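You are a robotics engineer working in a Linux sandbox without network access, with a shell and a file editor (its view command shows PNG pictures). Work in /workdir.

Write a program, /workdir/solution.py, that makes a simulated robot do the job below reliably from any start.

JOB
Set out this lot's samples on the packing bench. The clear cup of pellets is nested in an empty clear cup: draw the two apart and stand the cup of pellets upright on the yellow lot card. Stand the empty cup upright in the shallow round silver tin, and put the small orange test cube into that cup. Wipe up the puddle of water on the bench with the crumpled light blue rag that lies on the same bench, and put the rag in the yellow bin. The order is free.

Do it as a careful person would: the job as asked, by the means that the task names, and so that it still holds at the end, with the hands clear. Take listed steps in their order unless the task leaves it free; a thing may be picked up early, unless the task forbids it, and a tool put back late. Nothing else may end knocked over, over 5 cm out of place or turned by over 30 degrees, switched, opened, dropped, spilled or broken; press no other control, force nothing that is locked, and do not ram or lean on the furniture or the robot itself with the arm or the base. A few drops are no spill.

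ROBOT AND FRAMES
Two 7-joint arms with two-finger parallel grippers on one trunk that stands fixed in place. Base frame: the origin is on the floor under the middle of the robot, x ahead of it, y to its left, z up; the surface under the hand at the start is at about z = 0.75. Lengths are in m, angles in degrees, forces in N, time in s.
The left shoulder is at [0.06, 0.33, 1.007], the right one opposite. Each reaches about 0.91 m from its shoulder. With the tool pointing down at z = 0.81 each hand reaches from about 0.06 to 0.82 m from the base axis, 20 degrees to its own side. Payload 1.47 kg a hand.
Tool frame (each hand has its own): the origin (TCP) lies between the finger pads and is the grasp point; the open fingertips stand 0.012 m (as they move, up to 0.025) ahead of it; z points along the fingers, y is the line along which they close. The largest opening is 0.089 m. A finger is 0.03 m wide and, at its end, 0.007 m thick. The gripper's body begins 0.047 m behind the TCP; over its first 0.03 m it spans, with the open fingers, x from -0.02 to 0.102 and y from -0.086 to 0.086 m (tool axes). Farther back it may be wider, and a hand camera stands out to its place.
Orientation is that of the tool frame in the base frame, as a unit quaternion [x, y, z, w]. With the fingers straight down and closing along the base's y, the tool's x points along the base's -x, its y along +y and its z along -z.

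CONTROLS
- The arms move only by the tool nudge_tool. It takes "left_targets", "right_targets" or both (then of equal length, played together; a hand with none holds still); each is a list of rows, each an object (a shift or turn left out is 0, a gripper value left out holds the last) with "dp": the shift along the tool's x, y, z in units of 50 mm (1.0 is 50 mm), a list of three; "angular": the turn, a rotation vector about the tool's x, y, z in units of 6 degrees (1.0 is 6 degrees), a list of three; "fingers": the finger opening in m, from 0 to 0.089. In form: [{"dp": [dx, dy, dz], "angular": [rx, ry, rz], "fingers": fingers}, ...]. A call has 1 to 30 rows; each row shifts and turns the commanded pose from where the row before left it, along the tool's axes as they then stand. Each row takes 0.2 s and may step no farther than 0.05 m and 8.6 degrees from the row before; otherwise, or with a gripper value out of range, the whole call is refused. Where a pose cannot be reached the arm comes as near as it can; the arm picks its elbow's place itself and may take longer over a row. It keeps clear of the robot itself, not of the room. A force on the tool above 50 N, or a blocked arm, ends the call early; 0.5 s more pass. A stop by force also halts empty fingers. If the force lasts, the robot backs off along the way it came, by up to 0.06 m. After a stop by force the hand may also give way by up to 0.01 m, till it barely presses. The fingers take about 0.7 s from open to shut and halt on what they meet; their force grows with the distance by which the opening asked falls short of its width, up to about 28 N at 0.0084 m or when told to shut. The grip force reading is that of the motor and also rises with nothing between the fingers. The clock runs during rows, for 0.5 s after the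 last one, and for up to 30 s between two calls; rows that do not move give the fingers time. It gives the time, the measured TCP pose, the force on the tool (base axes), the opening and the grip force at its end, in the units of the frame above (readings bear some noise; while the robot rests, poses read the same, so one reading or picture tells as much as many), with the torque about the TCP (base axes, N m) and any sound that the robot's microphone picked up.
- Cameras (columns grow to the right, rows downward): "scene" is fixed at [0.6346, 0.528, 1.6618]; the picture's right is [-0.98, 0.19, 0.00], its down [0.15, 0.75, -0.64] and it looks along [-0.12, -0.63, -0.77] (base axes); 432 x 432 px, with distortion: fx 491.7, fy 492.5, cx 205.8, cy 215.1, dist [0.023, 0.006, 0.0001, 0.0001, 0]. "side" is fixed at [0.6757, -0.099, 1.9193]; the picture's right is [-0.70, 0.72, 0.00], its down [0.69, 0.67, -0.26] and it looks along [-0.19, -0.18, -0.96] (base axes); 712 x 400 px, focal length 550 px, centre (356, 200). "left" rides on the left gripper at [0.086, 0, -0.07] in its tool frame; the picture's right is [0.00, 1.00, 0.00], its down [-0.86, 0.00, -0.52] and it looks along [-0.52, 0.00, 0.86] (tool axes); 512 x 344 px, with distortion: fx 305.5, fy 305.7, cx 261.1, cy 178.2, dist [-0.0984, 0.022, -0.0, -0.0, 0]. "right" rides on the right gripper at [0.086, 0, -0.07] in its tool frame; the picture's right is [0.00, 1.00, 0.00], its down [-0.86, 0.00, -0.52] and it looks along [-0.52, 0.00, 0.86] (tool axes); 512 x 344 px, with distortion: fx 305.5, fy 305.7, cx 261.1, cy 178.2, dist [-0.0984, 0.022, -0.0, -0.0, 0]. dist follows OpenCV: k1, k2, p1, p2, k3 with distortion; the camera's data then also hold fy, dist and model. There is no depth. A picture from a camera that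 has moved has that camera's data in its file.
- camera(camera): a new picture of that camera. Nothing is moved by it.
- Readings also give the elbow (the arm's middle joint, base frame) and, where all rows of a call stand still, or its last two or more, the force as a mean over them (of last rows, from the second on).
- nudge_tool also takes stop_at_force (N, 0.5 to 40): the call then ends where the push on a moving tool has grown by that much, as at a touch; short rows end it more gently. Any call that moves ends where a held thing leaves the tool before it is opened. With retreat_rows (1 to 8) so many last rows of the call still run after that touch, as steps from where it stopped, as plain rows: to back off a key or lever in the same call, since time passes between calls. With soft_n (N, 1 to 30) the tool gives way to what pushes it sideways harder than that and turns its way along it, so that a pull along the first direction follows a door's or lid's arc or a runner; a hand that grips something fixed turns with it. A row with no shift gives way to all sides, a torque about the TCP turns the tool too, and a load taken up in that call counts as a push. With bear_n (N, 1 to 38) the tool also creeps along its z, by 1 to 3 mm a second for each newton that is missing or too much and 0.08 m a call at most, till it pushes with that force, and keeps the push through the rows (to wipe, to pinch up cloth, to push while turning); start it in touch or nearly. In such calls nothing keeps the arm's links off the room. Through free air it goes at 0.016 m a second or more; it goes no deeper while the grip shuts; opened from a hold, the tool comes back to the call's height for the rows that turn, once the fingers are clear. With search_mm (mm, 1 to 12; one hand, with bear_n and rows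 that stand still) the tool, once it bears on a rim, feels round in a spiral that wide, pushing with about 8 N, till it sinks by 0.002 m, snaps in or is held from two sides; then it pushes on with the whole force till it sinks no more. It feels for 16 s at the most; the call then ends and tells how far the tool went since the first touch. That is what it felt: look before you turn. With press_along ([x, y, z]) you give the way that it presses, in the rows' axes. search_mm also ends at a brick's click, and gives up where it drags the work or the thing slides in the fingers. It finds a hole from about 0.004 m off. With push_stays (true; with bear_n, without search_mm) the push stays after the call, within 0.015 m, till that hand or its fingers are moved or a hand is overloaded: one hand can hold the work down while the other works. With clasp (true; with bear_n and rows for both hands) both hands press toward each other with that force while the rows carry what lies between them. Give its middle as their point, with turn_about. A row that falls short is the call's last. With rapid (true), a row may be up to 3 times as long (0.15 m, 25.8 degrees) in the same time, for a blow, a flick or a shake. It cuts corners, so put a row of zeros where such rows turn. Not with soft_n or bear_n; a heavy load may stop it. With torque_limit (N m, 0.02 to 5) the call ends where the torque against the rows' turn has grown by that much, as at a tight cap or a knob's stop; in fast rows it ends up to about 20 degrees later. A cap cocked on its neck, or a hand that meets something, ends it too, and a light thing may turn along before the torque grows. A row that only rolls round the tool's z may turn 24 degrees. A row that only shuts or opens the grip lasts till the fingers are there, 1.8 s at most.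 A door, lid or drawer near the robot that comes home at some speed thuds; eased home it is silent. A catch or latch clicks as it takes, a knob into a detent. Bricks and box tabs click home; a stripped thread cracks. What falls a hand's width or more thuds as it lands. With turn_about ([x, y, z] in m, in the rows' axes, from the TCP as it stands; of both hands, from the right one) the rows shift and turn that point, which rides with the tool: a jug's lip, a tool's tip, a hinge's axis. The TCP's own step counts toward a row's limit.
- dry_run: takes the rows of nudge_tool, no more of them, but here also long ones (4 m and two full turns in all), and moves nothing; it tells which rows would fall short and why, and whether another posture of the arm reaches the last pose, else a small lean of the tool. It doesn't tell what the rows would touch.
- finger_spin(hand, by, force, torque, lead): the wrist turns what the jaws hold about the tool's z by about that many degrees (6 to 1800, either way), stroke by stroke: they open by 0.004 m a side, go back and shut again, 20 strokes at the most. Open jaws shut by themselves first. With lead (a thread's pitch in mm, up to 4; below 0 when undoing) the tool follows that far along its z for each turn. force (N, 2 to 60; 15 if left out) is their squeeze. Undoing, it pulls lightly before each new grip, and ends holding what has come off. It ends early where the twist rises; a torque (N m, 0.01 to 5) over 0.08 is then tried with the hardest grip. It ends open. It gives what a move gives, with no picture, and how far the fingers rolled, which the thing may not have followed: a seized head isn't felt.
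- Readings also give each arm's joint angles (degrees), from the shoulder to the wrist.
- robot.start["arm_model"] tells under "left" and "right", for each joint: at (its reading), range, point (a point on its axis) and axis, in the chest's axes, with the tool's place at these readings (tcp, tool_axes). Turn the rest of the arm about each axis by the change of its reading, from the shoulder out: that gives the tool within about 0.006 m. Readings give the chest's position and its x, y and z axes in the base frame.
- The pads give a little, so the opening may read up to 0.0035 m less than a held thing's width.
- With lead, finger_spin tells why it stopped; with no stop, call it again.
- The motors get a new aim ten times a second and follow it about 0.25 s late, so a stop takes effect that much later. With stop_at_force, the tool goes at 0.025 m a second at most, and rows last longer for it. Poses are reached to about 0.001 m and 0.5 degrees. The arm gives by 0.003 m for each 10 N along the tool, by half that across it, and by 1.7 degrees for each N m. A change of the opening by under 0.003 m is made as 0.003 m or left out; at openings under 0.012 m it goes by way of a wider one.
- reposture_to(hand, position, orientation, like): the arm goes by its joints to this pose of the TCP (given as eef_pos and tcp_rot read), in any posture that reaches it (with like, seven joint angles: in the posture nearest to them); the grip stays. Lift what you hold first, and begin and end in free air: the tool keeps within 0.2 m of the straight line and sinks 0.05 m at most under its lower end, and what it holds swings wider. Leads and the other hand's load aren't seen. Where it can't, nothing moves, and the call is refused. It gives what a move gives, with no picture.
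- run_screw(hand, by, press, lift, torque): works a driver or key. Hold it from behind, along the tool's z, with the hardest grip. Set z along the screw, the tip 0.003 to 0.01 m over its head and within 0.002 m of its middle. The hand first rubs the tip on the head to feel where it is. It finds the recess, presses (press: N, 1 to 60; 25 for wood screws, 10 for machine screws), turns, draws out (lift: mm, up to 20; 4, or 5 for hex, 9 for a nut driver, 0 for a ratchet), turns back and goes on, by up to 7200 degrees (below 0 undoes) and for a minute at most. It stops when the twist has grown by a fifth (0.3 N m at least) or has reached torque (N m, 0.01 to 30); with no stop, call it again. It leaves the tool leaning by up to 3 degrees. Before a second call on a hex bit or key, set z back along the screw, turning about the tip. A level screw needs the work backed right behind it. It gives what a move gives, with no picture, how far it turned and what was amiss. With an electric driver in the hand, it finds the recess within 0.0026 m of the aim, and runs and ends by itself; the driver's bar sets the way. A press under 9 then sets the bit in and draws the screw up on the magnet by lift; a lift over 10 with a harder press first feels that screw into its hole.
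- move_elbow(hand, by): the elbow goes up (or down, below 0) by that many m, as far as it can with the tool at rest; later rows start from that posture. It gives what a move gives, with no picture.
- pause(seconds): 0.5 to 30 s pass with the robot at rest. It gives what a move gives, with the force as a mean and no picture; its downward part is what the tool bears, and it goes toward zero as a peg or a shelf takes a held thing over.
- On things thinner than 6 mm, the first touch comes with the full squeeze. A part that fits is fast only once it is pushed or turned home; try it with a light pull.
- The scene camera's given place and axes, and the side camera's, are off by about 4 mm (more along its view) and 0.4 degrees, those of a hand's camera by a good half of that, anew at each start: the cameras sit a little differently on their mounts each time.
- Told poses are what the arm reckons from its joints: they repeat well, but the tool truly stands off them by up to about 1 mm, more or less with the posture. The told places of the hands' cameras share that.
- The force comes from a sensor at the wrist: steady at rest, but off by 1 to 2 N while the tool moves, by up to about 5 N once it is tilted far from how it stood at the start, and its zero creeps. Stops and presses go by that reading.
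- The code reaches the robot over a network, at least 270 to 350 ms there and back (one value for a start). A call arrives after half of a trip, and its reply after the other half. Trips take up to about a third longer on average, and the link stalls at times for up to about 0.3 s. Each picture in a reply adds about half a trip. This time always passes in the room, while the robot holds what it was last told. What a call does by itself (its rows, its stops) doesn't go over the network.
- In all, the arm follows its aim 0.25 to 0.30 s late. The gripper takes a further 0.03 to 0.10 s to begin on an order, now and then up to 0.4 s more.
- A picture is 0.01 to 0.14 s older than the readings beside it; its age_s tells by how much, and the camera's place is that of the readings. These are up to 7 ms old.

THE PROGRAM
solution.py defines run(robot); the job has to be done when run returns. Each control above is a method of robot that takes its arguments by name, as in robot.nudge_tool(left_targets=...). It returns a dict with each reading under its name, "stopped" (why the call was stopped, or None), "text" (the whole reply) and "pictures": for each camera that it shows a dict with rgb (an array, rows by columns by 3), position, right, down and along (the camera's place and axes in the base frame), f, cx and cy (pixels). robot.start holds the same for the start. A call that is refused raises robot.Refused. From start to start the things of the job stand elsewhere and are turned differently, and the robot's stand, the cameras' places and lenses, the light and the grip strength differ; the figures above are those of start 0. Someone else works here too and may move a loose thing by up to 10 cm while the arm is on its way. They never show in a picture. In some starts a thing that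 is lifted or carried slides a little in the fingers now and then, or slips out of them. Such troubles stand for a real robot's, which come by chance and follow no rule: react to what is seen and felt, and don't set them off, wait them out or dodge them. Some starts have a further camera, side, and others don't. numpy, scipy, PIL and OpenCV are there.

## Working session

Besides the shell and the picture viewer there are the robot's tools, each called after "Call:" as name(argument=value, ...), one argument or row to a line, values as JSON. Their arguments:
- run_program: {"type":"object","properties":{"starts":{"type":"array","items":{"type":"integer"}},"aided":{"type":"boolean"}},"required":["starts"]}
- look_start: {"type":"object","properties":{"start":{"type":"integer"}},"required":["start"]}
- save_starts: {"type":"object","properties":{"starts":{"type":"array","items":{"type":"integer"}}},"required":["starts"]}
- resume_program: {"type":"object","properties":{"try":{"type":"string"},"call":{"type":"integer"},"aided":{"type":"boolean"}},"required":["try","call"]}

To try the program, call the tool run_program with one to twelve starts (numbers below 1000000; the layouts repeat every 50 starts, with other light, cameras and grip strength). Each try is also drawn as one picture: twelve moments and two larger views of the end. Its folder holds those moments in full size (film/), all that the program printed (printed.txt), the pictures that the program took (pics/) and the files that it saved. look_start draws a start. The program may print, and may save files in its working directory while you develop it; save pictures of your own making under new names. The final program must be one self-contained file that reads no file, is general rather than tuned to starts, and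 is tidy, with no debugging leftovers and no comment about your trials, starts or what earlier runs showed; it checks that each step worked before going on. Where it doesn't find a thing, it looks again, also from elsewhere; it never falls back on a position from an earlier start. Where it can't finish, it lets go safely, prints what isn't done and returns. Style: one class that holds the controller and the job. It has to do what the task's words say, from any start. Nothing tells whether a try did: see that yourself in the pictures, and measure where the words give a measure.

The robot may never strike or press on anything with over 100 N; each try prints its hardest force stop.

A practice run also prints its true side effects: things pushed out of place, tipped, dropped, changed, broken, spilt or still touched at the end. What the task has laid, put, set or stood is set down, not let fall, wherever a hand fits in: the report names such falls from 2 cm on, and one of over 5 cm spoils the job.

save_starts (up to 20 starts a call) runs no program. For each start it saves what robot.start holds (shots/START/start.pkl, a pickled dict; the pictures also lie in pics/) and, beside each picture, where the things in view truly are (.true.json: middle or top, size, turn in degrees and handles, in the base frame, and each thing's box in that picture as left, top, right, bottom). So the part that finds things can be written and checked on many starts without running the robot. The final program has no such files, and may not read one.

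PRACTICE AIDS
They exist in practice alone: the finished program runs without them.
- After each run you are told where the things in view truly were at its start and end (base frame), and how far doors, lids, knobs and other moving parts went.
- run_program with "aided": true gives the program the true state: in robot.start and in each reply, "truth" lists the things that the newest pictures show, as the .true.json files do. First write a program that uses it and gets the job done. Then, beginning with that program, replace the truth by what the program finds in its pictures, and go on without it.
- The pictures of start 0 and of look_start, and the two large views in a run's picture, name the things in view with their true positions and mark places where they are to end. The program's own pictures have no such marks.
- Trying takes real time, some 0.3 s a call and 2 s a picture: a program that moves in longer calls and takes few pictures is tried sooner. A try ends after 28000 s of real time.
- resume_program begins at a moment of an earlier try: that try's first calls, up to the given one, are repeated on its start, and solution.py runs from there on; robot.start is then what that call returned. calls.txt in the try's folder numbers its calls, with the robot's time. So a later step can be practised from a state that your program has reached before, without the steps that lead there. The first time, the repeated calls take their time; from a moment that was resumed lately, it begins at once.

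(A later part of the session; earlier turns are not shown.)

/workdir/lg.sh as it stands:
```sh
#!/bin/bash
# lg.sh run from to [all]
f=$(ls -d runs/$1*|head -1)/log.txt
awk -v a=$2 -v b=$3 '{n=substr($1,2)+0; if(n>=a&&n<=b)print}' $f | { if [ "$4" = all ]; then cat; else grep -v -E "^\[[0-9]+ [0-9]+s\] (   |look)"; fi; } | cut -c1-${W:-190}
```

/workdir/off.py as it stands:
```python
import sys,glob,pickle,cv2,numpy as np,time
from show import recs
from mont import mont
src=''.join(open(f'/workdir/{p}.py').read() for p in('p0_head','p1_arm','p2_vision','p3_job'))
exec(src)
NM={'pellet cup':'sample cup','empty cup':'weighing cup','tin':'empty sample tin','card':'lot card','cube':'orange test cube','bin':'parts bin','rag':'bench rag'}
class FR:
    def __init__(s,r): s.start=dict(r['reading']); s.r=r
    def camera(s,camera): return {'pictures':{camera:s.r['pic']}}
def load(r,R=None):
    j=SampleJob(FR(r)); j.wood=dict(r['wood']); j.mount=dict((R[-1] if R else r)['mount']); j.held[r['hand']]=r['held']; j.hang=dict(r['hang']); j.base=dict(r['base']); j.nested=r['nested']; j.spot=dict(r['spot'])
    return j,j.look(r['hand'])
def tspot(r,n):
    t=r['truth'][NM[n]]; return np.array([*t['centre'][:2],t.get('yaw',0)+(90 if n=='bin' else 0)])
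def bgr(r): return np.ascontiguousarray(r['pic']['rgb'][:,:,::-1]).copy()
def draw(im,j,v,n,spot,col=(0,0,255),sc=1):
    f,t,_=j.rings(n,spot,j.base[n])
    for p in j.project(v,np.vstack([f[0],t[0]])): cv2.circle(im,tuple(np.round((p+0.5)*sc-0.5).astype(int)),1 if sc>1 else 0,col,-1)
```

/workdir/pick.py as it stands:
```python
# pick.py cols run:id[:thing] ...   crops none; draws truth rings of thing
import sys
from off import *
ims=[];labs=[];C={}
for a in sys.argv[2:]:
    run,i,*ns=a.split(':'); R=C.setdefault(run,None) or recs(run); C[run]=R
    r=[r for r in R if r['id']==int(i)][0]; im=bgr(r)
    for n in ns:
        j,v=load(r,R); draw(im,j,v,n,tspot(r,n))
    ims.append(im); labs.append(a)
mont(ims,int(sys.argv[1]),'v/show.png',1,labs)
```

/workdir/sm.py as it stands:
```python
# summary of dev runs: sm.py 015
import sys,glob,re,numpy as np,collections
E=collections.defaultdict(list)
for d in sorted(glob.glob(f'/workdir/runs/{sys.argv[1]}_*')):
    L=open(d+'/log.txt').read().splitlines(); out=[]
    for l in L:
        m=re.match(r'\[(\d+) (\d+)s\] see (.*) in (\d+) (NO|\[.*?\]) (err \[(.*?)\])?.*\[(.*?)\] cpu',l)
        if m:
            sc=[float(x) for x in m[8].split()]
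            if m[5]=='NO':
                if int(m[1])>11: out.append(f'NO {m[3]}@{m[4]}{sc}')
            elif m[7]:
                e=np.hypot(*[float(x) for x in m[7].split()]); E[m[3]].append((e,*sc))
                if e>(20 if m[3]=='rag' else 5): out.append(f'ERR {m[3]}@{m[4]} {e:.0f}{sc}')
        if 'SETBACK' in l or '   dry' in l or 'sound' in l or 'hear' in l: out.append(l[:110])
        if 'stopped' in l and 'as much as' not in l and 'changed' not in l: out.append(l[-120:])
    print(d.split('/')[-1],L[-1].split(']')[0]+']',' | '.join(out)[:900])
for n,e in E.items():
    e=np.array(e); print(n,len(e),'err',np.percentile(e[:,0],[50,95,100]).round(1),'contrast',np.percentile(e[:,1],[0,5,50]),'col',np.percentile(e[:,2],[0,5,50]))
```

Call:
run_program(
  starts=[39,40,41,42,43,45,46,47,48,53,85],
)

```text
start 39: the program ran to its end; ended at 329 s after 161 calls; force stops 0; side effects: none; picture: runs/021_start39/film.png
truly, at the start (base frame, m): sample cup middle [0.35, -0.08, 0.799], turned -90.0 degrees; lot card middle [0.34, 0.114, 0.75], turned -83.0 degrees; weighing cup middle [0.35, -0.08, 0.79], turned -90.0 degrees; empty sample tin middle [0.349, 0.459, 0.761], turned -11.0 degrees; orange test cube middle [0.22, -0.113, 0.76], turned 15.0 degrees; bench rag middle [0.698, -0.479, 0.759], its own corners [[0.661, -0.428, 0.751], [0.642, -0.504, 0.751], [0.743, -0.516, 0.751], [0.754, -0.476, 0.752]], 33% lying open; parts bin middle [0.295, -0.231, 0.787], turned 94.0 degrees; bagged spool middle [0.56, 0.04, 0.781], turned -70.0 degrees; desiccant sachet middle [0.5, -0.2, 0.753]; desiccant sachet middle [0.5, -0.13, 0.753]; desiccant sachet middle [0.59, -0.2, 0.753]; desiccant sachet middle [0.59, -0.13, 0.753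]; mailer box middle [0.575, 0.33, 0.783], turned -90.0 degrees; mailer box lid middle [0.723, 0.33, 0.918], turned to 115.0 degrees (shut 0.0, open 150.0)
truly, at the end (base frame, m): sample cup middle [0.34, 0.114, 0.796], turned -78.0 degrees; lot card middle [0.34, 0.114, 0.75], turned -83.0 degrees; weighing cup middle [0.348, 0.461, 0.794], turned -16.0 degrees; empty sample tin middle [0.349, 0.459, 0.761], turned -11.0 degrees; orange test cube middle [0.347, 0.461, 0.768], turned -45.0 degrees; bench rag middle [0.299, -0.227, 0.769], its own corners [[0.287, -0.21, 0.754], [0.274, -0.243, 0.754], [0.331, -0.256, 0.754], [0.311, -0.195, 0.754]], 34% lying open; parts bin middle [0.295, -0.231, 0.787], turned 94.0 degrees; desiccant carton middle [0.4, -0.655, 0.842], turned -93.0 degrees; code scanner scan button middle [0.5, 0.54, 0.829], slid to -0.0 (shut 0.0, open 0.005); mailer box middle [0.575, 0.33, 0.783], turned -90.0 degrees; mailer box lid middle [0.723, 0.33, 0.918], turned to 115.0 degrees (shut 0.0, open 150.0); mailer box tuck flap middle [0.785, 0.33, 1.037], turned to -0.0 degrees (shut 90.0, open 0.0); mailer box middle [0.725, -0.697, 1.179], turned -90.0 degrees; mailer box middle [0.725, -0.701, 1.113], turned -90.0 degrees; mailer box middle [0.725, -0.712, 1.047], turned -90.0 degrees
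truly, parts that move: mailer box lid turns from 0 (shut) to 150 (open) degrees: 115 at the start, 110 to 115 on the way, 115 at the end; code scanner scan button slides from 0 (shut) to 5 (open) mm: -0 at the start, -0 to -0 on the way, -0 at the end; mailer box tuck flap turns from 90 (shut) to 0 (open) degrees: -0 at the start, -0 to -0 on the way, -0 at the end; code scanner power switch turns from 0 (shut) to 50 (open) degrees: 50 at the start, 50 to 50 on the way, 50 at the end; check weigher tare button slides from 0 (shut) to 5 (open) mm: -0 at the start, -0 to -0 on the way, -0 at the end; mailer box lid turns from 0 (shut) to 150 (open) degrees: 110 at the start, 110 to 110 on the way, 110 at the end; mailer box lid turns from 0 (shut) to 150 (open) degrees: 110.3 at the start, 110.3 to 110.3 on the way, 110.3 at the end
Done: stand the cup of pellets on the card.
Done: stand the empty cup in the tin.
Done: put the cube into the empty cup.
Done: wipe up the puddle.
Done: put the rag in the bin.

start 40: the program ran to its end; ended at 334 s after 162 calls; force stops 0; side effects: none; picture: runs/021_start40/film.png
truly, at the start (base frame, m): sample cup middle [0.35, -0.03, 0.799], turned -90.0 degrees; lot card middle [0.347, 0.217, 0.75], turned -58.0 degrees; weighing cup middle [0.35, -0.03, 0.79], turned -90.0 degrees; empty sample tin middle [0.27, 0.398, 0.761], turned -173.0 degrees; orange test cube middle [0.241, 0.133, 0.76], turned 56.0 degrees; bench rag middle [0.698, -0.429, 0.759], its own corners [[0.661, -0.378, 0.751], [0.642, -0.454, 0.751], [0.744, -0.466, 0.751], [0.754, -0.426, 0.752]], 33% lying open; parts bin middle [0.27, -0.159, 0.787], turned -55.0 degrees; bagged spool middle [0.56, 0.09, 0.781], turned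 -70.0 degrees; desiccant sachet middle [0.5, -0.15, 0.753]; desiccant sachet middle [0.5, -0.08, 0.753]; desiccant sachet middle [0.59, -0.15, 0.753]; desiccant sachet middle [0.59, -0.08, 0.753]; desiccant carton middle [0.4, -0.605, 0.842], turned -93.0 degrees
truly, at the end (base frame, m): sample cup middle [0.347, 0.216, 0.796], turned -60.0 degrees; lot card middle [0.347, 0.217, 0.75], turned -58.0 degrees; weighing cup middle [0.269, 0.398, 0.794], turned -19.0 degrees; empty sample tin middle [0.27, 0.398, 0.761], turned -173.0 degrees; orange test cube middle [0.267, 0.397, 0.768], turned 120.0 degrees; bench rag middle [0.265, -0.155, 0.772], its own corners [[0.31, -0.159, 0.754], [0.279, -0.123, 0.755], [0.246, -0.132, 0.754], [0.267, -0.184, 0.761]], 29% lying open; parts bin middle [0.27, -0.159, 0.787], turned -55.0 degrees; desiccant carton middle [0.4, -0.605, 0.842], turned -93.0 degrees; mailer box middle [0.575, 0.38, 0.783], turned -90.0 degrees; mailer box middle [0.725, -0.651, 1.113], turned -90.0 degrees; mailer box middle [0.725, -0.647, 1.179], turned -90.0 degrees; mailer box lid middle [0.723, 0.38, 0.918], turned to 115.0 degrees (shut 0.0, open 150.0); mailer box middle [0.725, -0.662, 1.047], turned -90.0 degrees; mailer box tuck flap middle [0.785, 0.38, 1.037], turned to -0.0 degrees (shut 90.0, open 0.0); mailer box middle [0.725, -0.668, 0.981], turned -90.0 degrees
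truly, parts that move: mailer box lid turns from 0 (shut) to 150 (open) degrees: 115 at the start, 110 to 115 on the way, 115 at the end; mailer box tuck flap turns from 90 (shut) to 0 (open) degrees: -0 at the start, -0 to -0 on the way, -0 at the end; code scanner scan button slides from 0 (shut) to 5 (open) mm: -0 at the start, -0 to -0 on the way, -0 at the end; mailer box lid turns from 0 (shut) to 150 (open) degrees: 110 at the start, 110 to 110 on the way, 110 at the end; mailer box lid turns from 0 (shut) to 150 (open) degrees: 110.3 at the start, 110.3 to 110.3 on the way, 110.3 at the end
Done: stand the cup of pellets on the card.
Done: stand the empty cup in the tin.
Done: put the cube into the empty cup.
Done: wipe up the puddle.
Done: put the rag in the bin.

start 41: the program ran to its end; ended at 314 s after 158 calls; force stops 0; side effects: none; picture: runs/021_start41/film.png
truly, at the start (base frame, m): sample cup middle [0.4, -0.08, 0.799], turned -90.0 degrees; lot card middle [0.42, 0.1, 0.75], turned -90.0 degrees; weighing cup middle [0.4, -0.08, 0.79], turned -90.0 degrees; empty sample tin middle [0.392, 0.489, 0.761], turned 121.0 degrees; orange test cube middle [0.335, 0.079, 0.76], turned 18.0 degrees; bench rag middle [0.748, -0.479, 0.759], its own corners [[0.711, -0.428, 0.751], [0.692, -0.504, 0.751], [0.793, -0.516, 0.751], [0.804, -0.476, 0.752]], 33% lying open; parts bin middle [0.431, -0.196, 0.787], turned -4.0 degrees; desiccant sachet middle [0.55, -0.2, 0.753]; desiccant sachet middle [0.55, -0.13, 0.753]; bagged spool middle [0.61, 0.04, 0.781], turned -70.0 degrees; desiccant sachet middle [0.64, -0.2, 0.753]; desiccant sachet middle [0.64, -0.13, 0.753]
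truly, at the end (base frame, m): sample cup middle [0.421, 0.1, 0.796], turned -60.0 degrees; lot card middle [0.42, 0.1, 0.75], turned -90.0 degrees; weighing cup middle [0.394, 0.489, 0.794], turned -1.0 degrees; empty sample tin middle [0.392, 0.489, 0.761], turned 121.0 degrees; orange test cube middle [0.396, 0.492, 0.768], turned 45.0 degrees; bench rag middle [0.442, -0.197, 0.764], its own corners [[0.472, -0.159, 0.754], [0.446, -0.15, 0.754], [0.418, -0.252, 0.754], [0.45, -0.225, 0.755]], 37% lying open; parts bin middle [0.431, -0.196, 0.787], turned -4.0 degrees; desiccant carton middle [0.45, -0.655, 0.842], turned -93.0 degrees; code scanner scan button middle [0.55, 0.54, 0.829], slid to -0.0 (shut 0.0, open 0.005); mailer box middle [0.625, 0.33, 0.783], turned -90.0 degrees
truly, parts that move: code scanner scan button slides from 0 (shut) to 5 (open) mm: -0 at the start, -0 to -0 on the way, -0 at the end; mailer box lid turns from 0 (shut) to 150 (open) degrees: 115 at the start, 110 to 115 on the way, 115 at the end; check weigher tare button slides from 0 (shut) to 5 (open) mm: -0 at the start, -0 to -0 on the way, -0 at the end; code scanner power switch turns from 0 (shut) to 50 (open) degrees: 50 at the start, 50 to 50 on the way, 50 at the end; mailer box lid turns from 0 (shut) to 150 (open) degrees: 110 at the start, 110 to 110 on the way, 110 at the end; mailer box lid turns from 0 (shut) to 150 (open) degrees: 110.3 at the start, 110.3 to 110.3 on the way, 110.3 at the end
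Done: stand the cup of pellets on the card.
Done: stand the empty cup in the tin.
Done: put the cube into the empty cup.
Done: wipe up the puddle.
Done: put the rag in the bin.

start 42: the program ran to its end; ended at 346 s after 173 calls; force stops 0; side effects: none; picture: runs/021_start42/film.png
truly, at the start (base frame, m): sample cup middle [0.4, -0.08, 0.799], turned -90.0 degrees; lot card middle [0.414, 0.046, 0.75], turned 95.0 degrees; weighing cup middle [0.4, -0.08, 0.79], turned -90.0 degrees; empty sample tin middle [0.293, 0.379, 0.761], turned -103.0 degrees; orange test cube middle [0.456, 0.221, 0.76], turned 124.0 degrees; bench rag middle [0.748, -0.479, 0.759], its own corners [[0.711, -0.428, 0.751], [0.692, -0.504, 0.751], [0.793, -0.516, 0.751], [0.804, -0.476, 0.752]], 33% lying open; parts bin middle [0.313, -0.193, 0.787], turned -102.0 degrees; desiccant sachet middle [0.55, -0.2, 0.753]; bagged spool middle [0.61, 0.04, 0.781], turned -70.0 degrees; desiccant sachet middle [0.55, -0.13, 0.753]
truly, at the end (base frame, m): sample cup middle [0.414, 0.046, 0.796], turned -80.0 degrees; lot card middle [0.414, 0.046, 0.75], turned 96.0 degrees; weighing cup middle [0.295, 0.378, 0.794], turned -121.0 degrees; empty sample tin middle [0.293, 0.379, 0.761], turned -103.0 degrees; orange test cube middle [0.296, 0.378, 0.768], turned 120.0 degrees; bench rag middle [0.312, -0.177, 0.77], its own corners [[0.297, -0.143, 0.801], [0.284, -0.156, 0.754], [0.356, -0.227, 0.754], [0.324, -0.161, 0.754]], 30% lying open; parts bin middle [0.313, -0.193, 0.787], turned -102.0 degrees; desiccant carton middle [0.45, -0.655, 0.842], turned -93.0 degrees; mailer box middle [0.625, 0.33, 0.783], turned -90.0 degrees
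truly, parts that move: code scanner scan button slides from 0 (shut) to 5 (open) mm: -0 at the start, -0 to -0 on the way, -0 at the end; mailer box lid turns from 0 (shut) to 150 (open) degrees: 115 at the start, 110 to 115 on the way, 110 at the end; mailer box tuck flap turns from 90 (shut) to 0 (open) degrees: -0 at the start, -0 to -0 on the way, -0 at the end; mailer box lid turns from 0 (shut) to 150 (open) degrees: 110 at the start, 110 to 110 on the way, 110 at the end; mailer box lid turns from 0 (shut) to 150 (open) degrees: 110.3 at the start, 110.3 to 110.3 on the way, 110.3 at the end
Done: stand the cup of pellets on the card.
Done: stand the empty cup in the tin.
Done: put the cube into the empty cup.
Done: wipe up the puddle.
Done: put the rag in the bin.

start 43: the program ran to its end; ended at 321 s after 162 calls; force stops 0; side effects: none; picture: runs/021_start43/film.png
truly, at the start (base frame, m): sample cup middle [0.4, -0.08, 0.799], turned -90.0 degrees; lot card middle [0.42, 0.1, 0.75], turned -90.0 degrees; weighing cup middle [0.4, -0.08, 0.79], turned -90.0 degrees; empty sample tin middle [0.366, 0.22, 0.761], turned -5.0 degrees; orange test cube middle [0.263, -0.059, 0.76], turned 28.0 degrees; bench rag middle [0.748, -0.479, 0.759], its own corners [[0.711, -0.428, 0.751], [0.692, -0.504, 0.751], [0.793, -0.516, 0.751], [0.804, -0.476, 0.752]], 33% lying open; parts bin middle [0.37, -0.201, 0.787], turned -76.0 degrees; desiccant sachet middle [0.55, -0.2, 0.753]
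truly, at the end (base frame, m): sample cup middle [0.421, 0.099, 0.796], turned -60.0 degrees; lot card middle [0.42, 0.1, 0.75], turned -90.0 degrees; weighing cup middle [0.366, 0.218, 0.794], turned -134.0 degrees; empty sample tin middle [0.366, 0.22, 0.761], turned -5.0 degrees; orange test cube middle [0.365, 0.217, 0.768], turned -1.0 degrees; bench rag middle [0.359, -0.193, 0.767], its own corners [[0.322, -0.165, 0.754], [0.322, -0.203, 0.754], [0.425, -0.219, 0.754], [0.371, -0.153, 0.762]], 38% lying open; parts bin middle [0.37, -0.201, 0.787], turned -76.0 degrees; desiccant carton middle [0.45, -0.655, 0.842], turned -93.0 degrees; mailer box middle [0.625, 0.33, 0.783], turned -90.0 degrees
truly, parts that move: mailer box lid turns from 0 (shut) to 150 (open) degrees: 115 at the start, 110 to 115 on the way, 115 at the end; mailer box lid turns from 0 (shut) to 150 (open) degrees: 110 at the start, 110 to 110 on the way, 110 at the end; mailer box lid turns from 0 (shut) to 150 (open) degrees: 110.3 at the start, 110.3 to 110.3 on the way, 110.3 at the end
Done: stand the cup of pellets on the card.
Done: stand the empty cup in the tin.
Done: put the cube into the empty cup.
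Done: wipe up the puddle.
Done: put the rag in the bin.

start 45: the program ran to its end; ended at 314 s after 161 calls; force stops 0; side effects: none; picture: runs/021_start45/film.png
truly, at the start (base frame, m): sample cup middle [0.45, -0.13, 0.799], turned -90.0 degrees; lot card middle [0.47, 0.05, 0.75], turned -90.0 degrees; weighing cup middle [0.45, -0.13, 0.79], turned -90.0 degrees; empty sample tin middle [0.369, 0.175, 0.761], turned -175.0 degrees; orange test cube middle [0.389, -0.004, 0.76], turned 137.0 degrees; bench rag middle [0.798, -0.529, 0.759], its own corners [[0.761, -0.478, 0.751], [0.742, -0.554, 0.751], [0.843, -0.566, 0.751], [0.854, -0.526, 0.752]], 33% lying open; parts bin middle [0.403, -0.286, 0.787], turned 50.0 degrees
truly, at the end (base frame, m): sample cup middle [0.471, 0.049, 0.796], turned -75.0 degrees; lot card middle [0.47, 0.05, 0.75], turned -90.0 degrees; weighing cup middle [0.37, 0.175, 0.794], turned -69.0 degrees; empty sample tin middle [0.369, 0.175, 0.761], turned -175.0 degrees; orange test cube middle [0.369, 0.176, 0.768], turned 75.0 degrees; bench rag middle [0.404, -0.29, 0.768], its own corners [[0.39, -0.243, 0.754], [0.367, -0.262, 0.765], [0.415, -0.338, 0.754], [0.427, -0.299, 0.754]], 31% lying open; parts bin middle [0.403, -0.286, 0.787], turned 50.0 degrees; desiccant carton middle [0.5, -0.705, 0.842], turned -93.0 degrees
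truly, parts that move: code scanner scan button slides from 0 (shut) to 5 (open) mm: -0 at the start, -0 to -0 on the way, -0 at the end; mailer box lid turns from 0 (shut) to 150 (open) degrees: 115 at the start, 110 to 115 on the way, 115 at the end; mailer box lid turns from 0 (shut) to 150 (open) degrees: 110.3 at the start, 110.3 to 110.3 on the way, 110.3 at the end; mailer box lid turns from 0 (shut) to 150 (open) degrees: 110 at the start, 110 to 110 on the way, 110 at the end
Done: stand the cup of pellets on the card.
Done: stand the empty cup in the tin.
Done: put the cube into the empty cup.
Done: wipe up the puddle.
Done: put the rag in the bin.

start 46: the program ran to its end; ended at 326 s after 171 calls; force stops 0; side effects: none; picture: runs/021_start46/film.png
truly, at the start (base frame, m): sample cup middle [0.35, -0.03, 0.799], turned -90.0 degrees; lot card middle [0.345, 0.187, 0.75], turned 130.0 degrees; weighing cup middle [0.35, -0.03, 0.79], turned -90.0 degrees; empty sample tin middle [0.308, 0.363, 0.761], turned -22.0 degrees; orange test cube middle [0.247, 0.08, 0.76], turned -80.0 degrees; bench rag middle [0.698, -0.429, 0.759], its own corners [[0.661, -0.378, 0.751], [0.642, -0.454, 0.751], [0.744, -0.466, 0.751], [0.754, -0.426, 0.752]], 33% lying open; parts bin middle [0.275, -0.186, 0.787], turned -177.0 degrees; desiccant sachet middle [0.5, -0.15, 0.753]; bagged spool middle [0.56, 0.09, 0.781], turned -70.0 degrees; desiccant sachet middle [0.5, -0.08, 0.753]; desiccant sachet middle [0.59, -0.15, 0.753]; desiccant carton middle [0.4, -0.605, 0.842], turned -93.0 degrees; desiccant sachet middle [0.59, -0.08, 0.753]; mailer box middle [0.575, 0.38, 0.783], turned -90.0 degrees
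truly, at the end (base frame, m): sample cup middle [0.346, 0.186, 0.796], turned -60.0 degrees; lot card middle [0.345, 0.187, 0.75], turned 130.0 degrees; weighing cup middle [0.307, 0.363, 0.794], turned -31.0 degrees; empty sample tin middle [0.308, 0.363, 0.761], turned -22.0 degrees; orange test cube middle [0.306, 0.363, 0.768], turned -77.0 degrees; bench rag middle [0.267, -0.185, 0.764], its own corners [[0.32, -0.157, 0.784], [0.256, -0.161, 0.754], [0.26, -0.242, 0.754], [0.274, -0.198, 0.754]], 39% lying open; parts bin middle [0.275, -0.186, 0.787], turned -177.0 degrees; desiccant carton middle [0.4, -0.605, 0.842], turned -93.0 degrees; mailer box middle [0.575, 0.38, 0.783], turned -90.0 degrees; mailer box middle [0.725, -0.651, 1.113], turned -90.0 degrees; mailer box middle [0.725, -0.647, 1.179], turned -90.0 degrees; mailer box lid middle [0.723, 0.38, 0.918], turned to 115.0 degrees (shut 0.0, open 150.0); mailer box middle [0.725, -0.662, 1.047], turned -90.0 degrees; mailer box middle [0.725, -0.668, 0.981], turned -90.0 degrees
truly, parts that move: mailer box lid turns from 0 (shut) to 150 (open) degrees: 115 at the start, 110 to 115 on the way, 115 at the end; code scanner scan button slides from 0 (shut) to 5 (open) mm: -0 at the start, -0 to -0 on the way, -0 at the end; mailer box lid turns from 0 (shut) to 150 (open) degrees: 110 at the start, 110 to 110 on the way, 110 at the end; mailer box lid turns from 0 (shut) to 150 (open) degrees: 110.3 at the start, 110.3 to 110.3 on the way, 110.3 at the end
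Trying again to put the cube into the empty cup (the cube is no longer under the hand).
Done: stand the cup of pellets on the card.
Done: stand the empty cup in the tin.
Done: put the cube into the empty cup.
Done: wipe up the puddle.
Done: put the rag in the bin.

start 47: the program ran to its end; ended at 339 s after 166 calls; force stops 0; side effects: none; picture: runs/021_start47/film.png
truly, at the start (base frame, m): sample cup middle [0.4, -0.08, 0.799], turned -90.0 degrees; lot card middle [0.398, 0.063, 0.75], turned 112.0 degrees; weighing cup middle [0.4, -0.08, 0.79], turned -90.0 degrees; empty sample tin middle [0.396, 0.384, 0.761], turned -123.0 degrees; orange test cube middle [0.28, -0.005, 0.76], turned -65.0 degrees; bench rag middle [0.748, -0.479, 0.759], its own corners [[0.711, -0.428, 0.751], [0.692, -0.504, 0.751], [0.793, -0.516, 0.751], [0.804, -0.476, 0.752]], 33% lying open; parts bin middle [0.301, -0.223, 0.787], turned -39.0 degrees; bagged spool middle [0.61, 0.04, 0.781], turned -70.0 degrees; desiccant sachet middle [0.55, -0.13, 0.753]
truly, at the end (base frame, m): sample cup middle [0.398, 0.063, 0.796], turned -75.0 degrees; lot card middle [0.398, 0.063, 0.75], turned 112.0 degrees; weighing cup middle [0.394, 0.383, 0.794], turned -30.0 degrees; empty sample tin middle [0.396, 0.384, 0.761], turned -123.0 degrees; orange test cube middle [0.393, 0.383, 0.768], turned -74.0 degrees; bench rag middle [0.287, -0.217, 0.768], its own corners [[0.317, -0.197, 0.754], [0.285, -0.191, 0.754], [0.259, -0.256, 0.754], [0.265, -0.263, 0.754]], 30% lying open; parts bin middle [0.298, -0.221, 0.787], turned -39.0 degrees; desiccant carton middle [0.45, -0.655, 0.842], turned -93.0 degrees; mailer box middle [0.625, 0.33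, 0.783], turned -90.0 degrees
truly, parts that move: mailer box lid turns from 0 (shut) to 150 (open) degrees: 115 at the start, 110 to 115 on the way, 115 at the end; mailer box tuck flap turns from 90 (shut) to 0 (open) degrees: -0 at the start, -0 to -0 on the way, -0 at the end; code scanner scan button slides from 0 (shut) to 5 (open) mm: -0 at the start, -0 to -0 on the way, -0 at the end; code scanner power switch turns from 0 (shut) to 50 (open) degrees: 50 at the start, 50 to 50 on the way, 50 at the end; mailer box lid turns from 0 (shut) to 150 (open) degrees: 110 at the start, 110 to 110 on the way, 110 at the end; mailer box lid turns from 0 (shut) to 150 (open) degrees: 110.3 at the start, 110.3 to 110.3 on the way, 110.3 at the end
Done: stand the cup of pellets on the card.
Done: stand the empty cup in the tin.
Done: put the cube into the empty cup.
Done: wipe up the puddle.
Done: put the rag in the bin.

start 48: the program ran to its end; ended at 331 s after 161 calls; force stops 0; side effects: none; picture: runs/021_start48/film.png
truly, at the start (base frame, m): sample cup middle [0.35, -0.08, 0.799], turned -90.0 degrees; lot card middle [0.225, -0.035, 0.75], turned 85.0 degrees; weighing cup middle [0.35, -0.08, 0.79], turned -90.0 degrees; empty sample tin middle [0.284, 0.474, 0.761], turned 69.0 degrees; orange test cube middle [0.248, 0.17, 0.76], turned -34.0 degrees; bench rag middle [0.698, -0.479, 0.759], its own corners [[0.661, -0.428, 0.751], [0.642, -0.504, 0.751], [0.743, -0.516, 0.751], [0.754, -0.476, 0.752]], 33% lying open; parts bin middle [0.273, -0.212, 0.787], turned 7.0 degrees; bagged spool middle [0.56, 0.04, 0.781], turned -70.0 degrees; desiccant sachet middle [0.5, -0.13, 0.753]; desiccant sachet middle [0.5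, -0.2, 0.753]; desiccant sachet middle [0.59, -0.13, 0.753]; mailer box middle [0.575, 0.33, 0.783], turned -90.0 degrees; desiccant sachet middle [0.59, -0.2, 0.753]
truly, at the end (base frame, m): sample cup middle [0.224, -0.035, 0.796], turned -105.0 degrees; lot card middle [0.225, -0.035, 0.75], turned 85.0 degrees; weighing cup middle [0.285, 0.473, 0.794], turned -14.0 degrees; empty sample tin middle [0.284, 0.474, 0.761], turned 69.0 degrees; orange test cube middle [0.286, 0.472, 0.768], turned 47.0 degrees; bench rag middle [0.258, -0.215, 0.773], its own corners [[0.278, -0.178, 0.754], [0.259, -0.212, 0.754], [0.278, -0.268, 0.754], [0.272, -0.214, 0.784]], 25% lying open; parts bin middle [0.272, -0.212, 0.787], turned 7.0 degrees; desiccant carton middle [0.4, -0.655, 0.842], turned -93.0 degrees; code scanner scan button middle [0.5, 0.54, 0.829], slid to -0.0 (shut 0.0, open 0.005); mailer box middle [0.575, 0.33, 0.783], turned -90.0 degrees; mailer box lid middle [0.723, 0.33, 0.918], turned to 115.0 degrees (shut 0.0, open 150.0); mailer box tuck flap middle [0.785, 0.33, 1.037], turned to -0.0 degrees (shut 90.0, open 0.0); mailer box middle [0.725, -0.697, 1.179], turned -90.0 degrees; mailer box middle [0.725, -0.701, 1.113], turned -90.0 degrees; mailer box middle [0.725, -0.712, 1.047], turned -90.0 degrees
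truly, parts that move: code scanner scan button slides from 0 (shut) to 5 (open) mm: -0 at the start, -0 to -0 on the way, -0 at the end; mailer box lid turns from 0 (shut) to 150 (open) degrees: 115 at the start, 110 to 115 on the way, 115 at the end; mailer box tuck flap turns from 90 (shut) to 0 (open) degrees: -0 at the start, -0 to -0 on the way, -0 at the end; code scanner power switch turns from 0 (shut) to 50 (open) degrees: 50 at the start, 50 to 50 on the way, 50 at the end; mailer box lid turns from 0 (shut) to 150 (open) degrees: 110 at the start, 110 to 110 on the way, 110 at the end; mailer box lid turns from 0 (shut) to 150 (open) degrees: 110.3 at the start, 110.3 to 110.3 on the way, 110.3 at the end
Done: stand the cup of pellets on the card.
Done: stand the empty cup in the tin.
Done: put the cube into the empty cup.
Done: wipe up the puddle.
Done: put the rag in the bin.

start 53: the program ran to its end; ended at 330 s after 161 calls; force stops 0; side effects: none; picture: runs/021_start53/film.png
truly, at the start (base frame, m): sample cup middle [0.4, -0.08, 0.799], turned -90.0 degrees; lot card middle [0.358, 0.172, 0.75], turned 35.0 degrees; weighing cup middle [0.4, -0.08, 0.79], turned -90.0 degrees; empty sample tin middle [0.387, 0.342, 0.761], turned 135.0 degrees; orange test cube middle [0.334, -0.084, 0.76], turned 60.0 degrees; bench rag middle [0.748, -0.479, 0.759], its own corners [[0.711, -0.428, 0.751], [0.692, -0.504, 0.751], [0.793, -0.516, 0.751], [0.804, -0.476, 0.752]], 33% lying open; parts bin middle [0.41, -0.209, 0.787], turned 100.0 degrees; desiccant sachet middle [0.55, -0.2, 0.753]; desiccant carton middle [0.45, -0.655, 0.842], turned -93.0 degrees; desiccant sachet middle [0.55, -0.13, 0.753]; desiccant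 sachet middle [0.64, -0.2, 0.753]; desiccant sachet middle [0.64, -0.13, 0.753]
truly, at the end (base frame, m): sample cup middle [0.359, 0.171, 0.796], turned -60.0 degrees; lot card middle [0.358, 0.172, 0.75], turned 36.0 degrees; weighing cup middle [0.388, 0.342, 0.794], turned -31.0 degrees; empty sample tin middle [0.387, 0.342, 0.761], turned 135.0 degrees; orange test cube middle [0.388, 0.342, 0.768], turned 105.0 degrees; bench rag middle [0.415, -0.213, 0.764], its own corners [[0.386, -0.181, 0.754], [0.37, -0.205, 0.754], [0.456, -0.22, 0.754], [0.434, -0.163, 0.754]], 38% lying open; parts bin middle [0.41, -0.209, 0.787], turned 100.0 degrees; desiccant carton middle [0.45, -0.655, 0.842], turned -93.0 degrees; code scanner scan button middle [0.55, 0.54, 0.829], slid to -0.0 (shut 0.0, open 0.005); mailer box middle [0.625, 0.33, 0.783], turned -90.0 degrees
truly, parts that move: code scanner scan button slides from 0 (shut) to 5 (open) mm: -0 at the start, -0 to -0 on the way, -0 at the end; mailer box lid turns from 0 (shut) to 150 (open) degrees: 115 at the start, 110 to 115 on the way, 115 at the end; code scanner power switch turns from 0 (shut) to 50 (open) degrees: 50 at the start, 50 to 50 on the way, 50 at the end; mailer box lid turns from 0 (shut) to 150 (open) degrees: 110 at the start, 110 to 110 on the way, 110 at the end; mailer box lid turns from 0 (shut) to 150 (open) degrees: 110.3 at the start, 110.3 to 110.3 on the way, 110.3 at the end
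Done: stand the cup of pellets on the card.
Done: stand the empty cup in the tin.
Done: put the cube into the empty cup.
Done: wipe up the puddle.
Done: put the rag in the bin.

start 85: the program ran to its end; ended at 364 s after 171 calls; force stops 0; side effects: none; picture: runs/021_start85/film.png
truly, at the start (base frame, m): sample cup middle [0.4, -0.13, 0.799], turned -90.0 degrees; lot card middle [0.347, 0.012, 0.75], turned 78.0 degrees; weighing cup middle [0.4, -0.13, 0.79], turned -90.0 degrees; empty sample tin middle [0.428, 0.311, 0.761], turned -96.0 degrees; orange test cube middle [0.337, -0.199, 0.76], turned 117.0 degrees; bench rag middle [0.748, -0.529, 0.759], its own corners [[0.711, -0.478, 0.751], [0.692, -0.554, 0.751], [0.794, -0.566, 0.751], [0.804, -0.526, 0.752]], 33% lying open; parts bin middle [0.37, -0.291, 0.787], turned 108.0 degrees; bagged spool middle [0.61, -0.01, 0.781], turned -70.0 degrees; desiccant carton middle [0.45, -0.705, 0.842], turned -93.0 degrees; desiccant sachet middle [0.55, -0.18, 0.753]; desiccant sachet middle [0.64, -0.18, 0.753]; desiccant sachet middle [0.55, -0.25, 0.753]; desiccant sachet middle [0.64, -0.25, 0.753]; mailer box middle [0.625, 0.28, 0.783], turned -90.0 degrees
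truly, at the end (base frame, m): sample cup middle [0.348, 0.012, 0.796], turned -75.0 degrees; lot card middle [0.347, 0.012, 0.75], turned 78.0 degrees; weighing cup middle [0.428, 0.31, 0.794], turned -36.0 degrees; empty sample tin middle [0.428, 0.311, 0.761], turned -96.0 degrees; orange test cube middle [0.429, 0.31, 0.768], turned 12.0 degrees; bench rag middle [0.368, -0.297, 0.767], its own corners [[0.399, -0.329, 0.791], [0.404, -0.307, 0.754], [0.311, -0.293, 0.754], [0.347, -0.338, 0.754]], 33% lying open; parts bin middle [0.369, -0.29, 0.787], turned 108.0 degrees; code scanner scan button middle [0.55, 0.49, 0.829], slid to -0.0 (shut 0.0, open 0.005); desiccant carton middle [0.45, -0.705, 0.842], turned -93.0 degrees; mailer box middle [0.625, 0.28, 0.783], turned -90.0 degrees; desiccant sachet middle [0.55, -0.25, 0.753]
truly, parts that move: code scanner scan button slides from 0 (shut) to 5 (open) mm: -0 at the start, -0 to -0 on the way, -0 at the end; mailer box lid turns from 0 (shut) to 150 (open) degrees: 115 at the start, 110 to 115 on the way, 115 at the end; mailer box tuck flap turns from 90 (shut) to 0 (open) degrees: -0 at the start, -0 to -0 on the way, -0 at the end; code scanner power switch turns from 0 (shut) to 50 (open) degrees: 50 at the start, 50 to 50 on the way, 50 at the end; mailer box lid turns from 0 (shut) to 150 (open) degrees: 110 at the start, 110 to 110 on the way, 110 at the end; mailer box lid turns from 0 (shut) to 150 (open) degrees: 110.3 at the start, 110.3 to 110.3 on the way, 110.3 at the end
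Done: stand the cup of pellets on the card.
Done: stand the empty cup in the tin.
Done: put the cube into the empty cup.
Done: wipe up the puddle.
Done: put the rag in the bin.
```

```bash
cd /workdir && python3 sm.py 021; cat t12.py; python3 t12.py runs/021_start39 2>&1 | tail -3
```

```text
021_start39 [161 329s] 
021_start40 [162 333s] 
021_start41 [158 314s] NO empty cup@155[0.25, 0.93]
021_start42 [173 346s] NO empty cup@55[0.52, 0.63] | NO tin@90[0.58, 0.5]
021_start43 [162 321s] NO empty cup@80[0.63, 0.43]
021_start45 [161 314s] NO tin@81[0.53, 0.69]
021_start46 [171 326s] [73 120s] SETBACK ('the cube is no longer under the hand',)
021_start47 [166 339s] 
021_start48 [161 331s] 
021_start53 [161 330s] NO rag@11[0.0, 0.0] | NO empty cup@46[0.44, 0.81]
021_start85 [171 364s] NO rag@11[0.0, 0.0] | NO cube@78[-0.05, 0.0] | NO tin@87[0.55, 0.8] | NO bin@154[0.47, 0.52]
# plan views of puddle before/after passes
from off import *
ims=[];labs=[]
for run in sys.argv[1:]:
    R=recs(run); S=[r for r in R if r['caller'] in('find_puddle','bench_is_dry','water_left')]
    k=[i for i,r in enumerate(S) if r['caller']=='find_puddle'][-1]; S=S[k:]
    j,v=load(S[0],R); c=j.wet_patches(v,S[0]['spot'].get('rag',np.array([0.73,-0.5,0]))[:2]+(-0.17,0.08),0.2)[0].mean(0)
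    row=[]
    for r in S[:7]:
        j,v=load(r,R); g=v.blue-v.red-v.burnt
        cells,(a,cl)=j.plan_view(v,[g,v.clear],c,0.16)
        im=cv2.applyColorMap(np.clip((a+0.1)/0.4*255,0,255).astype(np.uint8),cv2.COLORMAP_VIRIDIS); im[cl<0.5]=0
        for p in j.wet_patches(v,c,0.16):
            m=np.zeros(a.shape,np.uint8); ij=np.round((p-cells[0,0])/CELL).astype(int); m[ij[:,0],ij[:,1]]=1
            im[(cv2.dilate(m,np.ones((3,3)))-m)>0]=(0,0,255)
        row.append(cv2.resize(im[::-1,::-1],None,fx=1.35,fy=1.35))
    while len(row)<7: row.append(np.zeros_like(row[0]))
    ims.append(np.hstack(row))
cv2.imwrite('v/show.png',np.vstack(ims))
    f=glob.glob(f'/workdir/runs/{run}*/recs.pkl')[0] if not run.endswith('.pkl') else run
      ~~~~~~~~~~~~~~~~~~~~~~~~~~~~~~~~~~~~~~~~~~~^^^
IndexError: list index out of range
```

```bash
cd /workdir && python3 t12.py 021_start39 021_start41 021_start43 021_start45 021_start47 021_start85 2>&1 | tail -3; ./lg.sh 021_start46 62 85; ./lg.sh 021_start85 70 90
```

```text
[64 104s] see tin in 64 [0.3055 0.3627 0.    ]  [0.74 1.  ] cpu 0.0
[64 104s] see empty cup in 64 [0.3045 0.363  0.    ]  [0.99 0.99] cpu 0.0
[66 108s] see cube in 66 [ 0.246   0.0808 10.6   ]  [0.96 0.98] cpu 0.1
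[67 108s] turn cube [11.  0.]
[70 113s] see cube in 70 [ 0.2458  0.081  11.8   ]  [0.96 0.99] cpu 0.3
[73 120s] see cube in 73 [ 0.225  0.177 15.7  ]  [0.95 0.98] cpu 0.3
[73 120s] SETBACK ('the cube is no longer under the hand',)
[77 127s] see cube in 77 [ 0.2245  0.177  15.1   ]  [0.96 0.98] cpu 0.1
[78 127s] turn cube [15.  0.]
[81 132s] see cube in 81 [ 0.2242  0.177  15.6   ]  [0.96 1.  ] cpu 0.3
[83 138s] see cube in 83 [ 0.2242  0.177  15.6   ]  [0.93 0.75] cpu 0.3
[70 128s] see cube in 70 [ 0.3365 -0.1985 26.3   ]  [0.94 0.97] cpu 0.1
[71 128s] turn cube [116.   0.]
[75 139s] see cube in 75 [ 0.3385 -0.2    28.1   ]  [0.95 0.98] cpu 0.2
[78 146s] see cube in 78 NO  [-0.05  0.  ] cpu 0.3
[82 156s] see tin in 82 [0.428 0.31  0.   ]  [0.77 0.95] cpu 0.0
[83 156s] turn tin [15.  0.]
[85 159s] see tin in 85 [0.4272 0.31   0.    ]  [0.76 1.  ] cpu 0.1
[85 159s] see tin in 85 [0.4272 0.31   0.    ]  [0.76 1.  ] cpu 0.1
[85 159s] see empty cup in 85 [0.4272 0.3088 0.    ]  [0.66 0.67] cpu 0.0
[87 166s] see tin in 87 NO  [0.55 0.8 ] cpu 0.1
```

View /workdir/v/show.png

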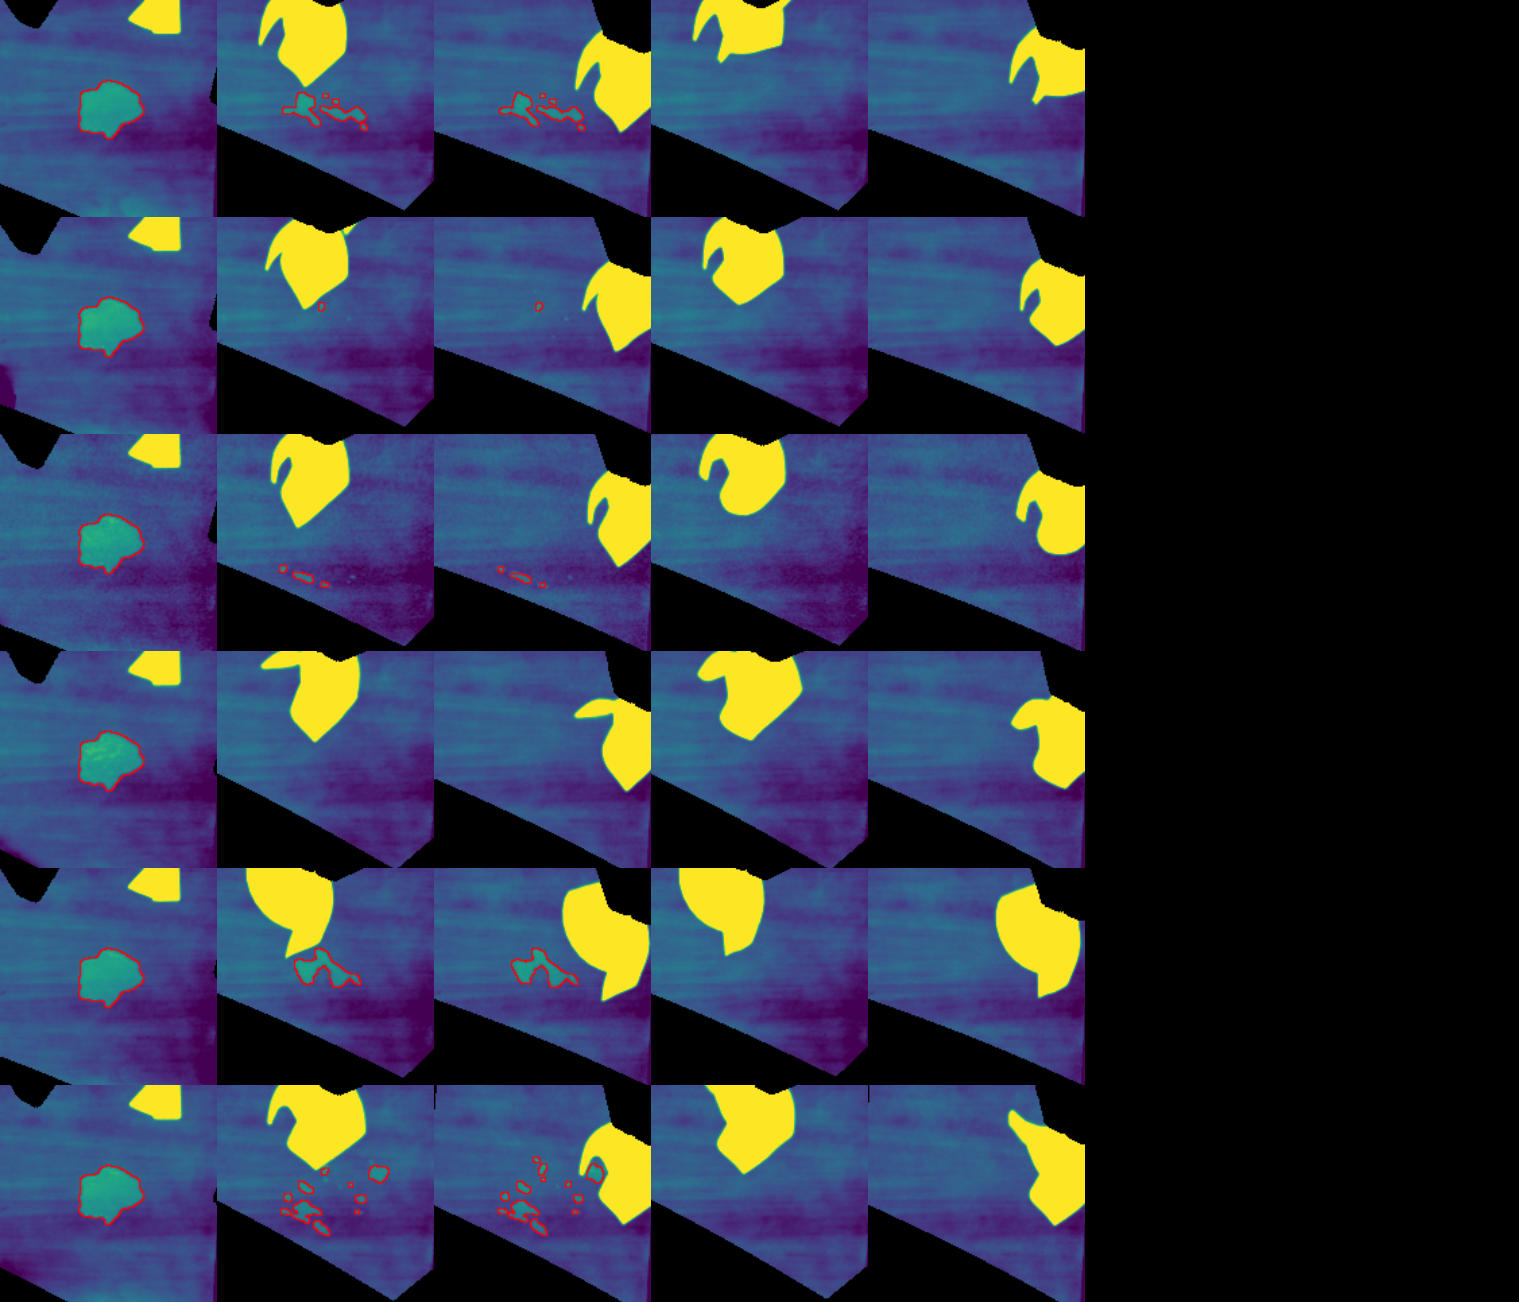

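View /workdir/runs/021_start47/film.png

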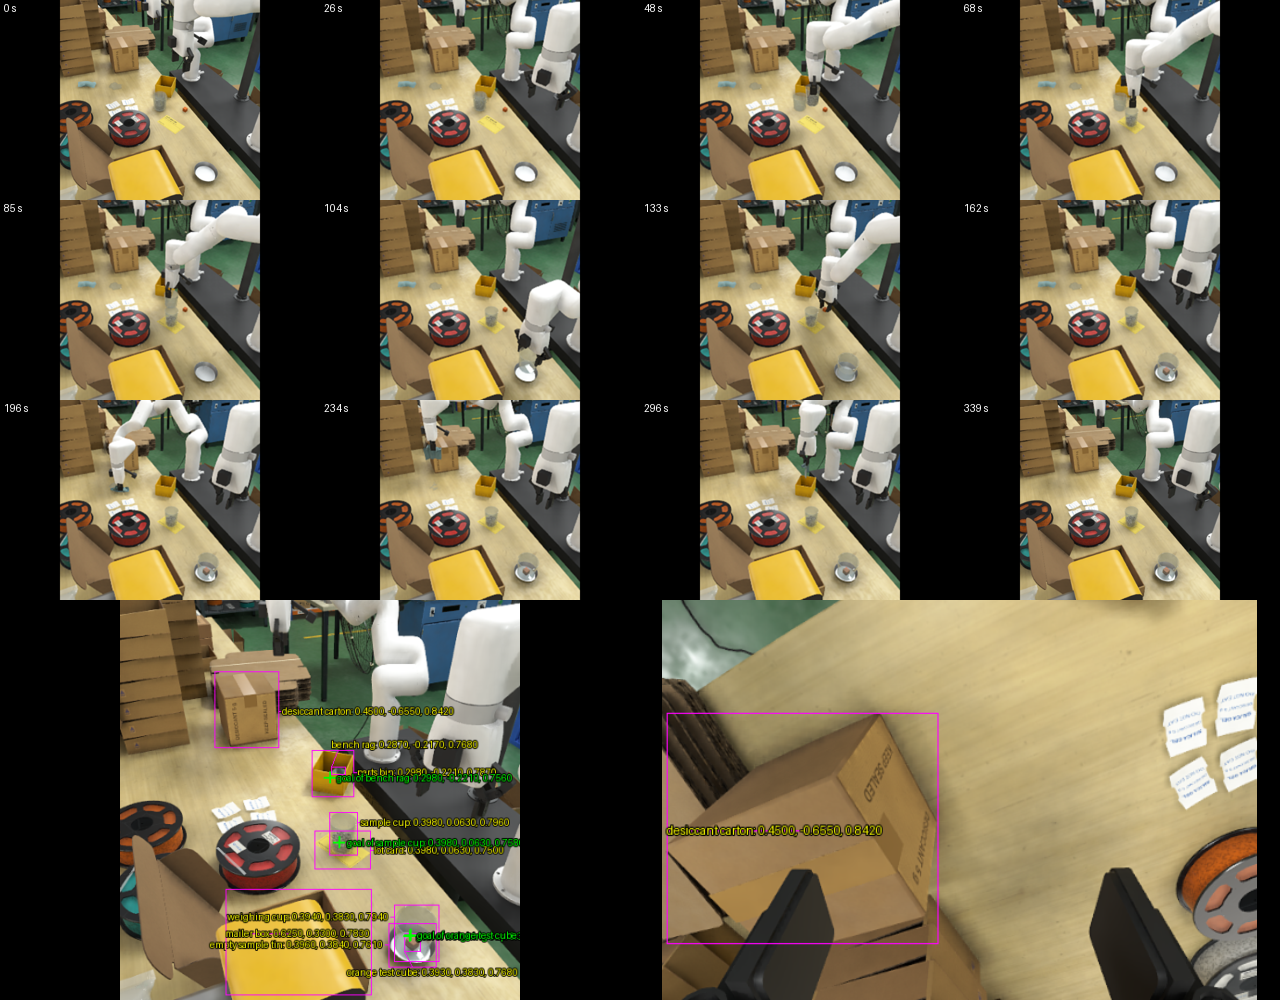

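```bash
cd /workdir && ./lg.sh 021_start47 132 152 all | cut -c1-210; python3 pick.py 3 021_start85:78:cube 021_start85:87:tin 021_start85:154:bin 021_start41:155 021_start42:55 021_start42:90 2>&1 | tail -2
```

```text
[132 261s]    right 17 {'bear_n': 5} [0.5583, -0.4647, 0.7789] F [0.3, 2.9, 6.0] w 0.0037 g 8.2 q7 -134.3 ez 1.16  
[133 265s]    right 17 {'bear_n': 5} [0.6209, -0.3461, 0.7788] F [-1.5, -1.2, 4.7] w 0.0037 g 7.7 q7 -123.0 ez 1.14  
[134 269s]    right 15 {'bear_n': 5} [0.5813, -0.471, 0.7788] F [1.2, 2.6, 4.9] w 0.0037 g 7.1 q7 -135.2 ez 1.15  
[135 273s]    right 13 {'bear_n': 5} [0.636, -0.3743, 0.7788] F [-1.4, -1.8, 5.7] w 0.0037 g 8.1 q7 -126.3 ez 1.13  
[136 275s]    right 8  [0.6364, -0.3719, 0.8878] F [-0.2, 0.6, 0.0] w 0.0037 g 7.3 q7 -130.0 ez 1.17  
[137 278s]    right 3  [0.636, -0.372, 0.9546] F [0.3, 0.4, 0.0] w 0.0037 g 7.9 q7 -132.3 ez 1.19  
[138 280s]    right 3  [0.6107, -0.3262, 0.9901] F [0.0, 0.3, 0.1] w 0.0037 g 7.7 q7 -128.4 ez 1.21  
[139 280s] look right water_left
[139 280s] wet []
[140 283s]    right 6  [0.5483, -0.474, 0.9899] F [0.1, 0.7, -0.2] w 0.0037 g 8.3 q7 -141.6 ez 1.21  
[141 283s] look right water_left
[141 283s] wet []
[142 288s]    right 16  [0.2871, -0.115, 0.979] F [-0.1, 0.3, -0.3] w 0.0037 g 7.6 q7 -125.4 ez 1.25  
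[143 288s] look right find
[143 288s] see bin in 143 [ 0.3028 -0.2223 50.6   ]  [0.96 1.  ] cpu 0.3
[144 288s] turn bin [-129.    0.]
[145 296s]    right 30  [0.3023, -0.222, 0.9589] F [0.3, 0.8, 0.2] w 0.0037 g 8.6 q7 -11.9 ez 1.25  
[146 296s] look right close_in
[146 296s] see bin in 146 [ 0.2978 -0.2208 50.6   ]  [0.82 0.62] cpu 0.7
[147 298s]    right 1  [0.2974, -0.2213, 0.9585] F [0.1, 0.2, -0.1] w 0.0037 g 7.7 q7 -11.5 ez 1.25  
[148 300s]    right 8  [0.2978, -0.2204, 0.8583] F [0.3, 0.8, 0.2] w 0.0037 g 7.6 q7 -11.0 ez 1.27  
[149 305s]    right 17 {'stop_at_force': 2.0} [0.2982, -0.2207, 0.7918] F [0.4, 0.6, 0.5] w 0.0037 g 7.8 q7 -11.9 ez 1.30  
[150 305s] look right check_place
[150 305s] see bin in 150 [ 0.3008 -0.223  51.2   ]  [0.56 0.62] cpu 0.5
[151 307s]    right 2  [0.2988, -0.2203, 0.7923] F [-0.4, 0.6, 3.5] w 0.0291 g 0.1 q7 -12.0 ez 1.30  
[152 309s]    right 3  [0.2979, -0.2204, 0.8107] F [0.0, 0.5, 0.5] w 0.0295 g 0.0 q7 -11.7 ez 1.29  
      ~~~~~~~~~~^^^^^^^
KeyError: 'orange test cube'
```

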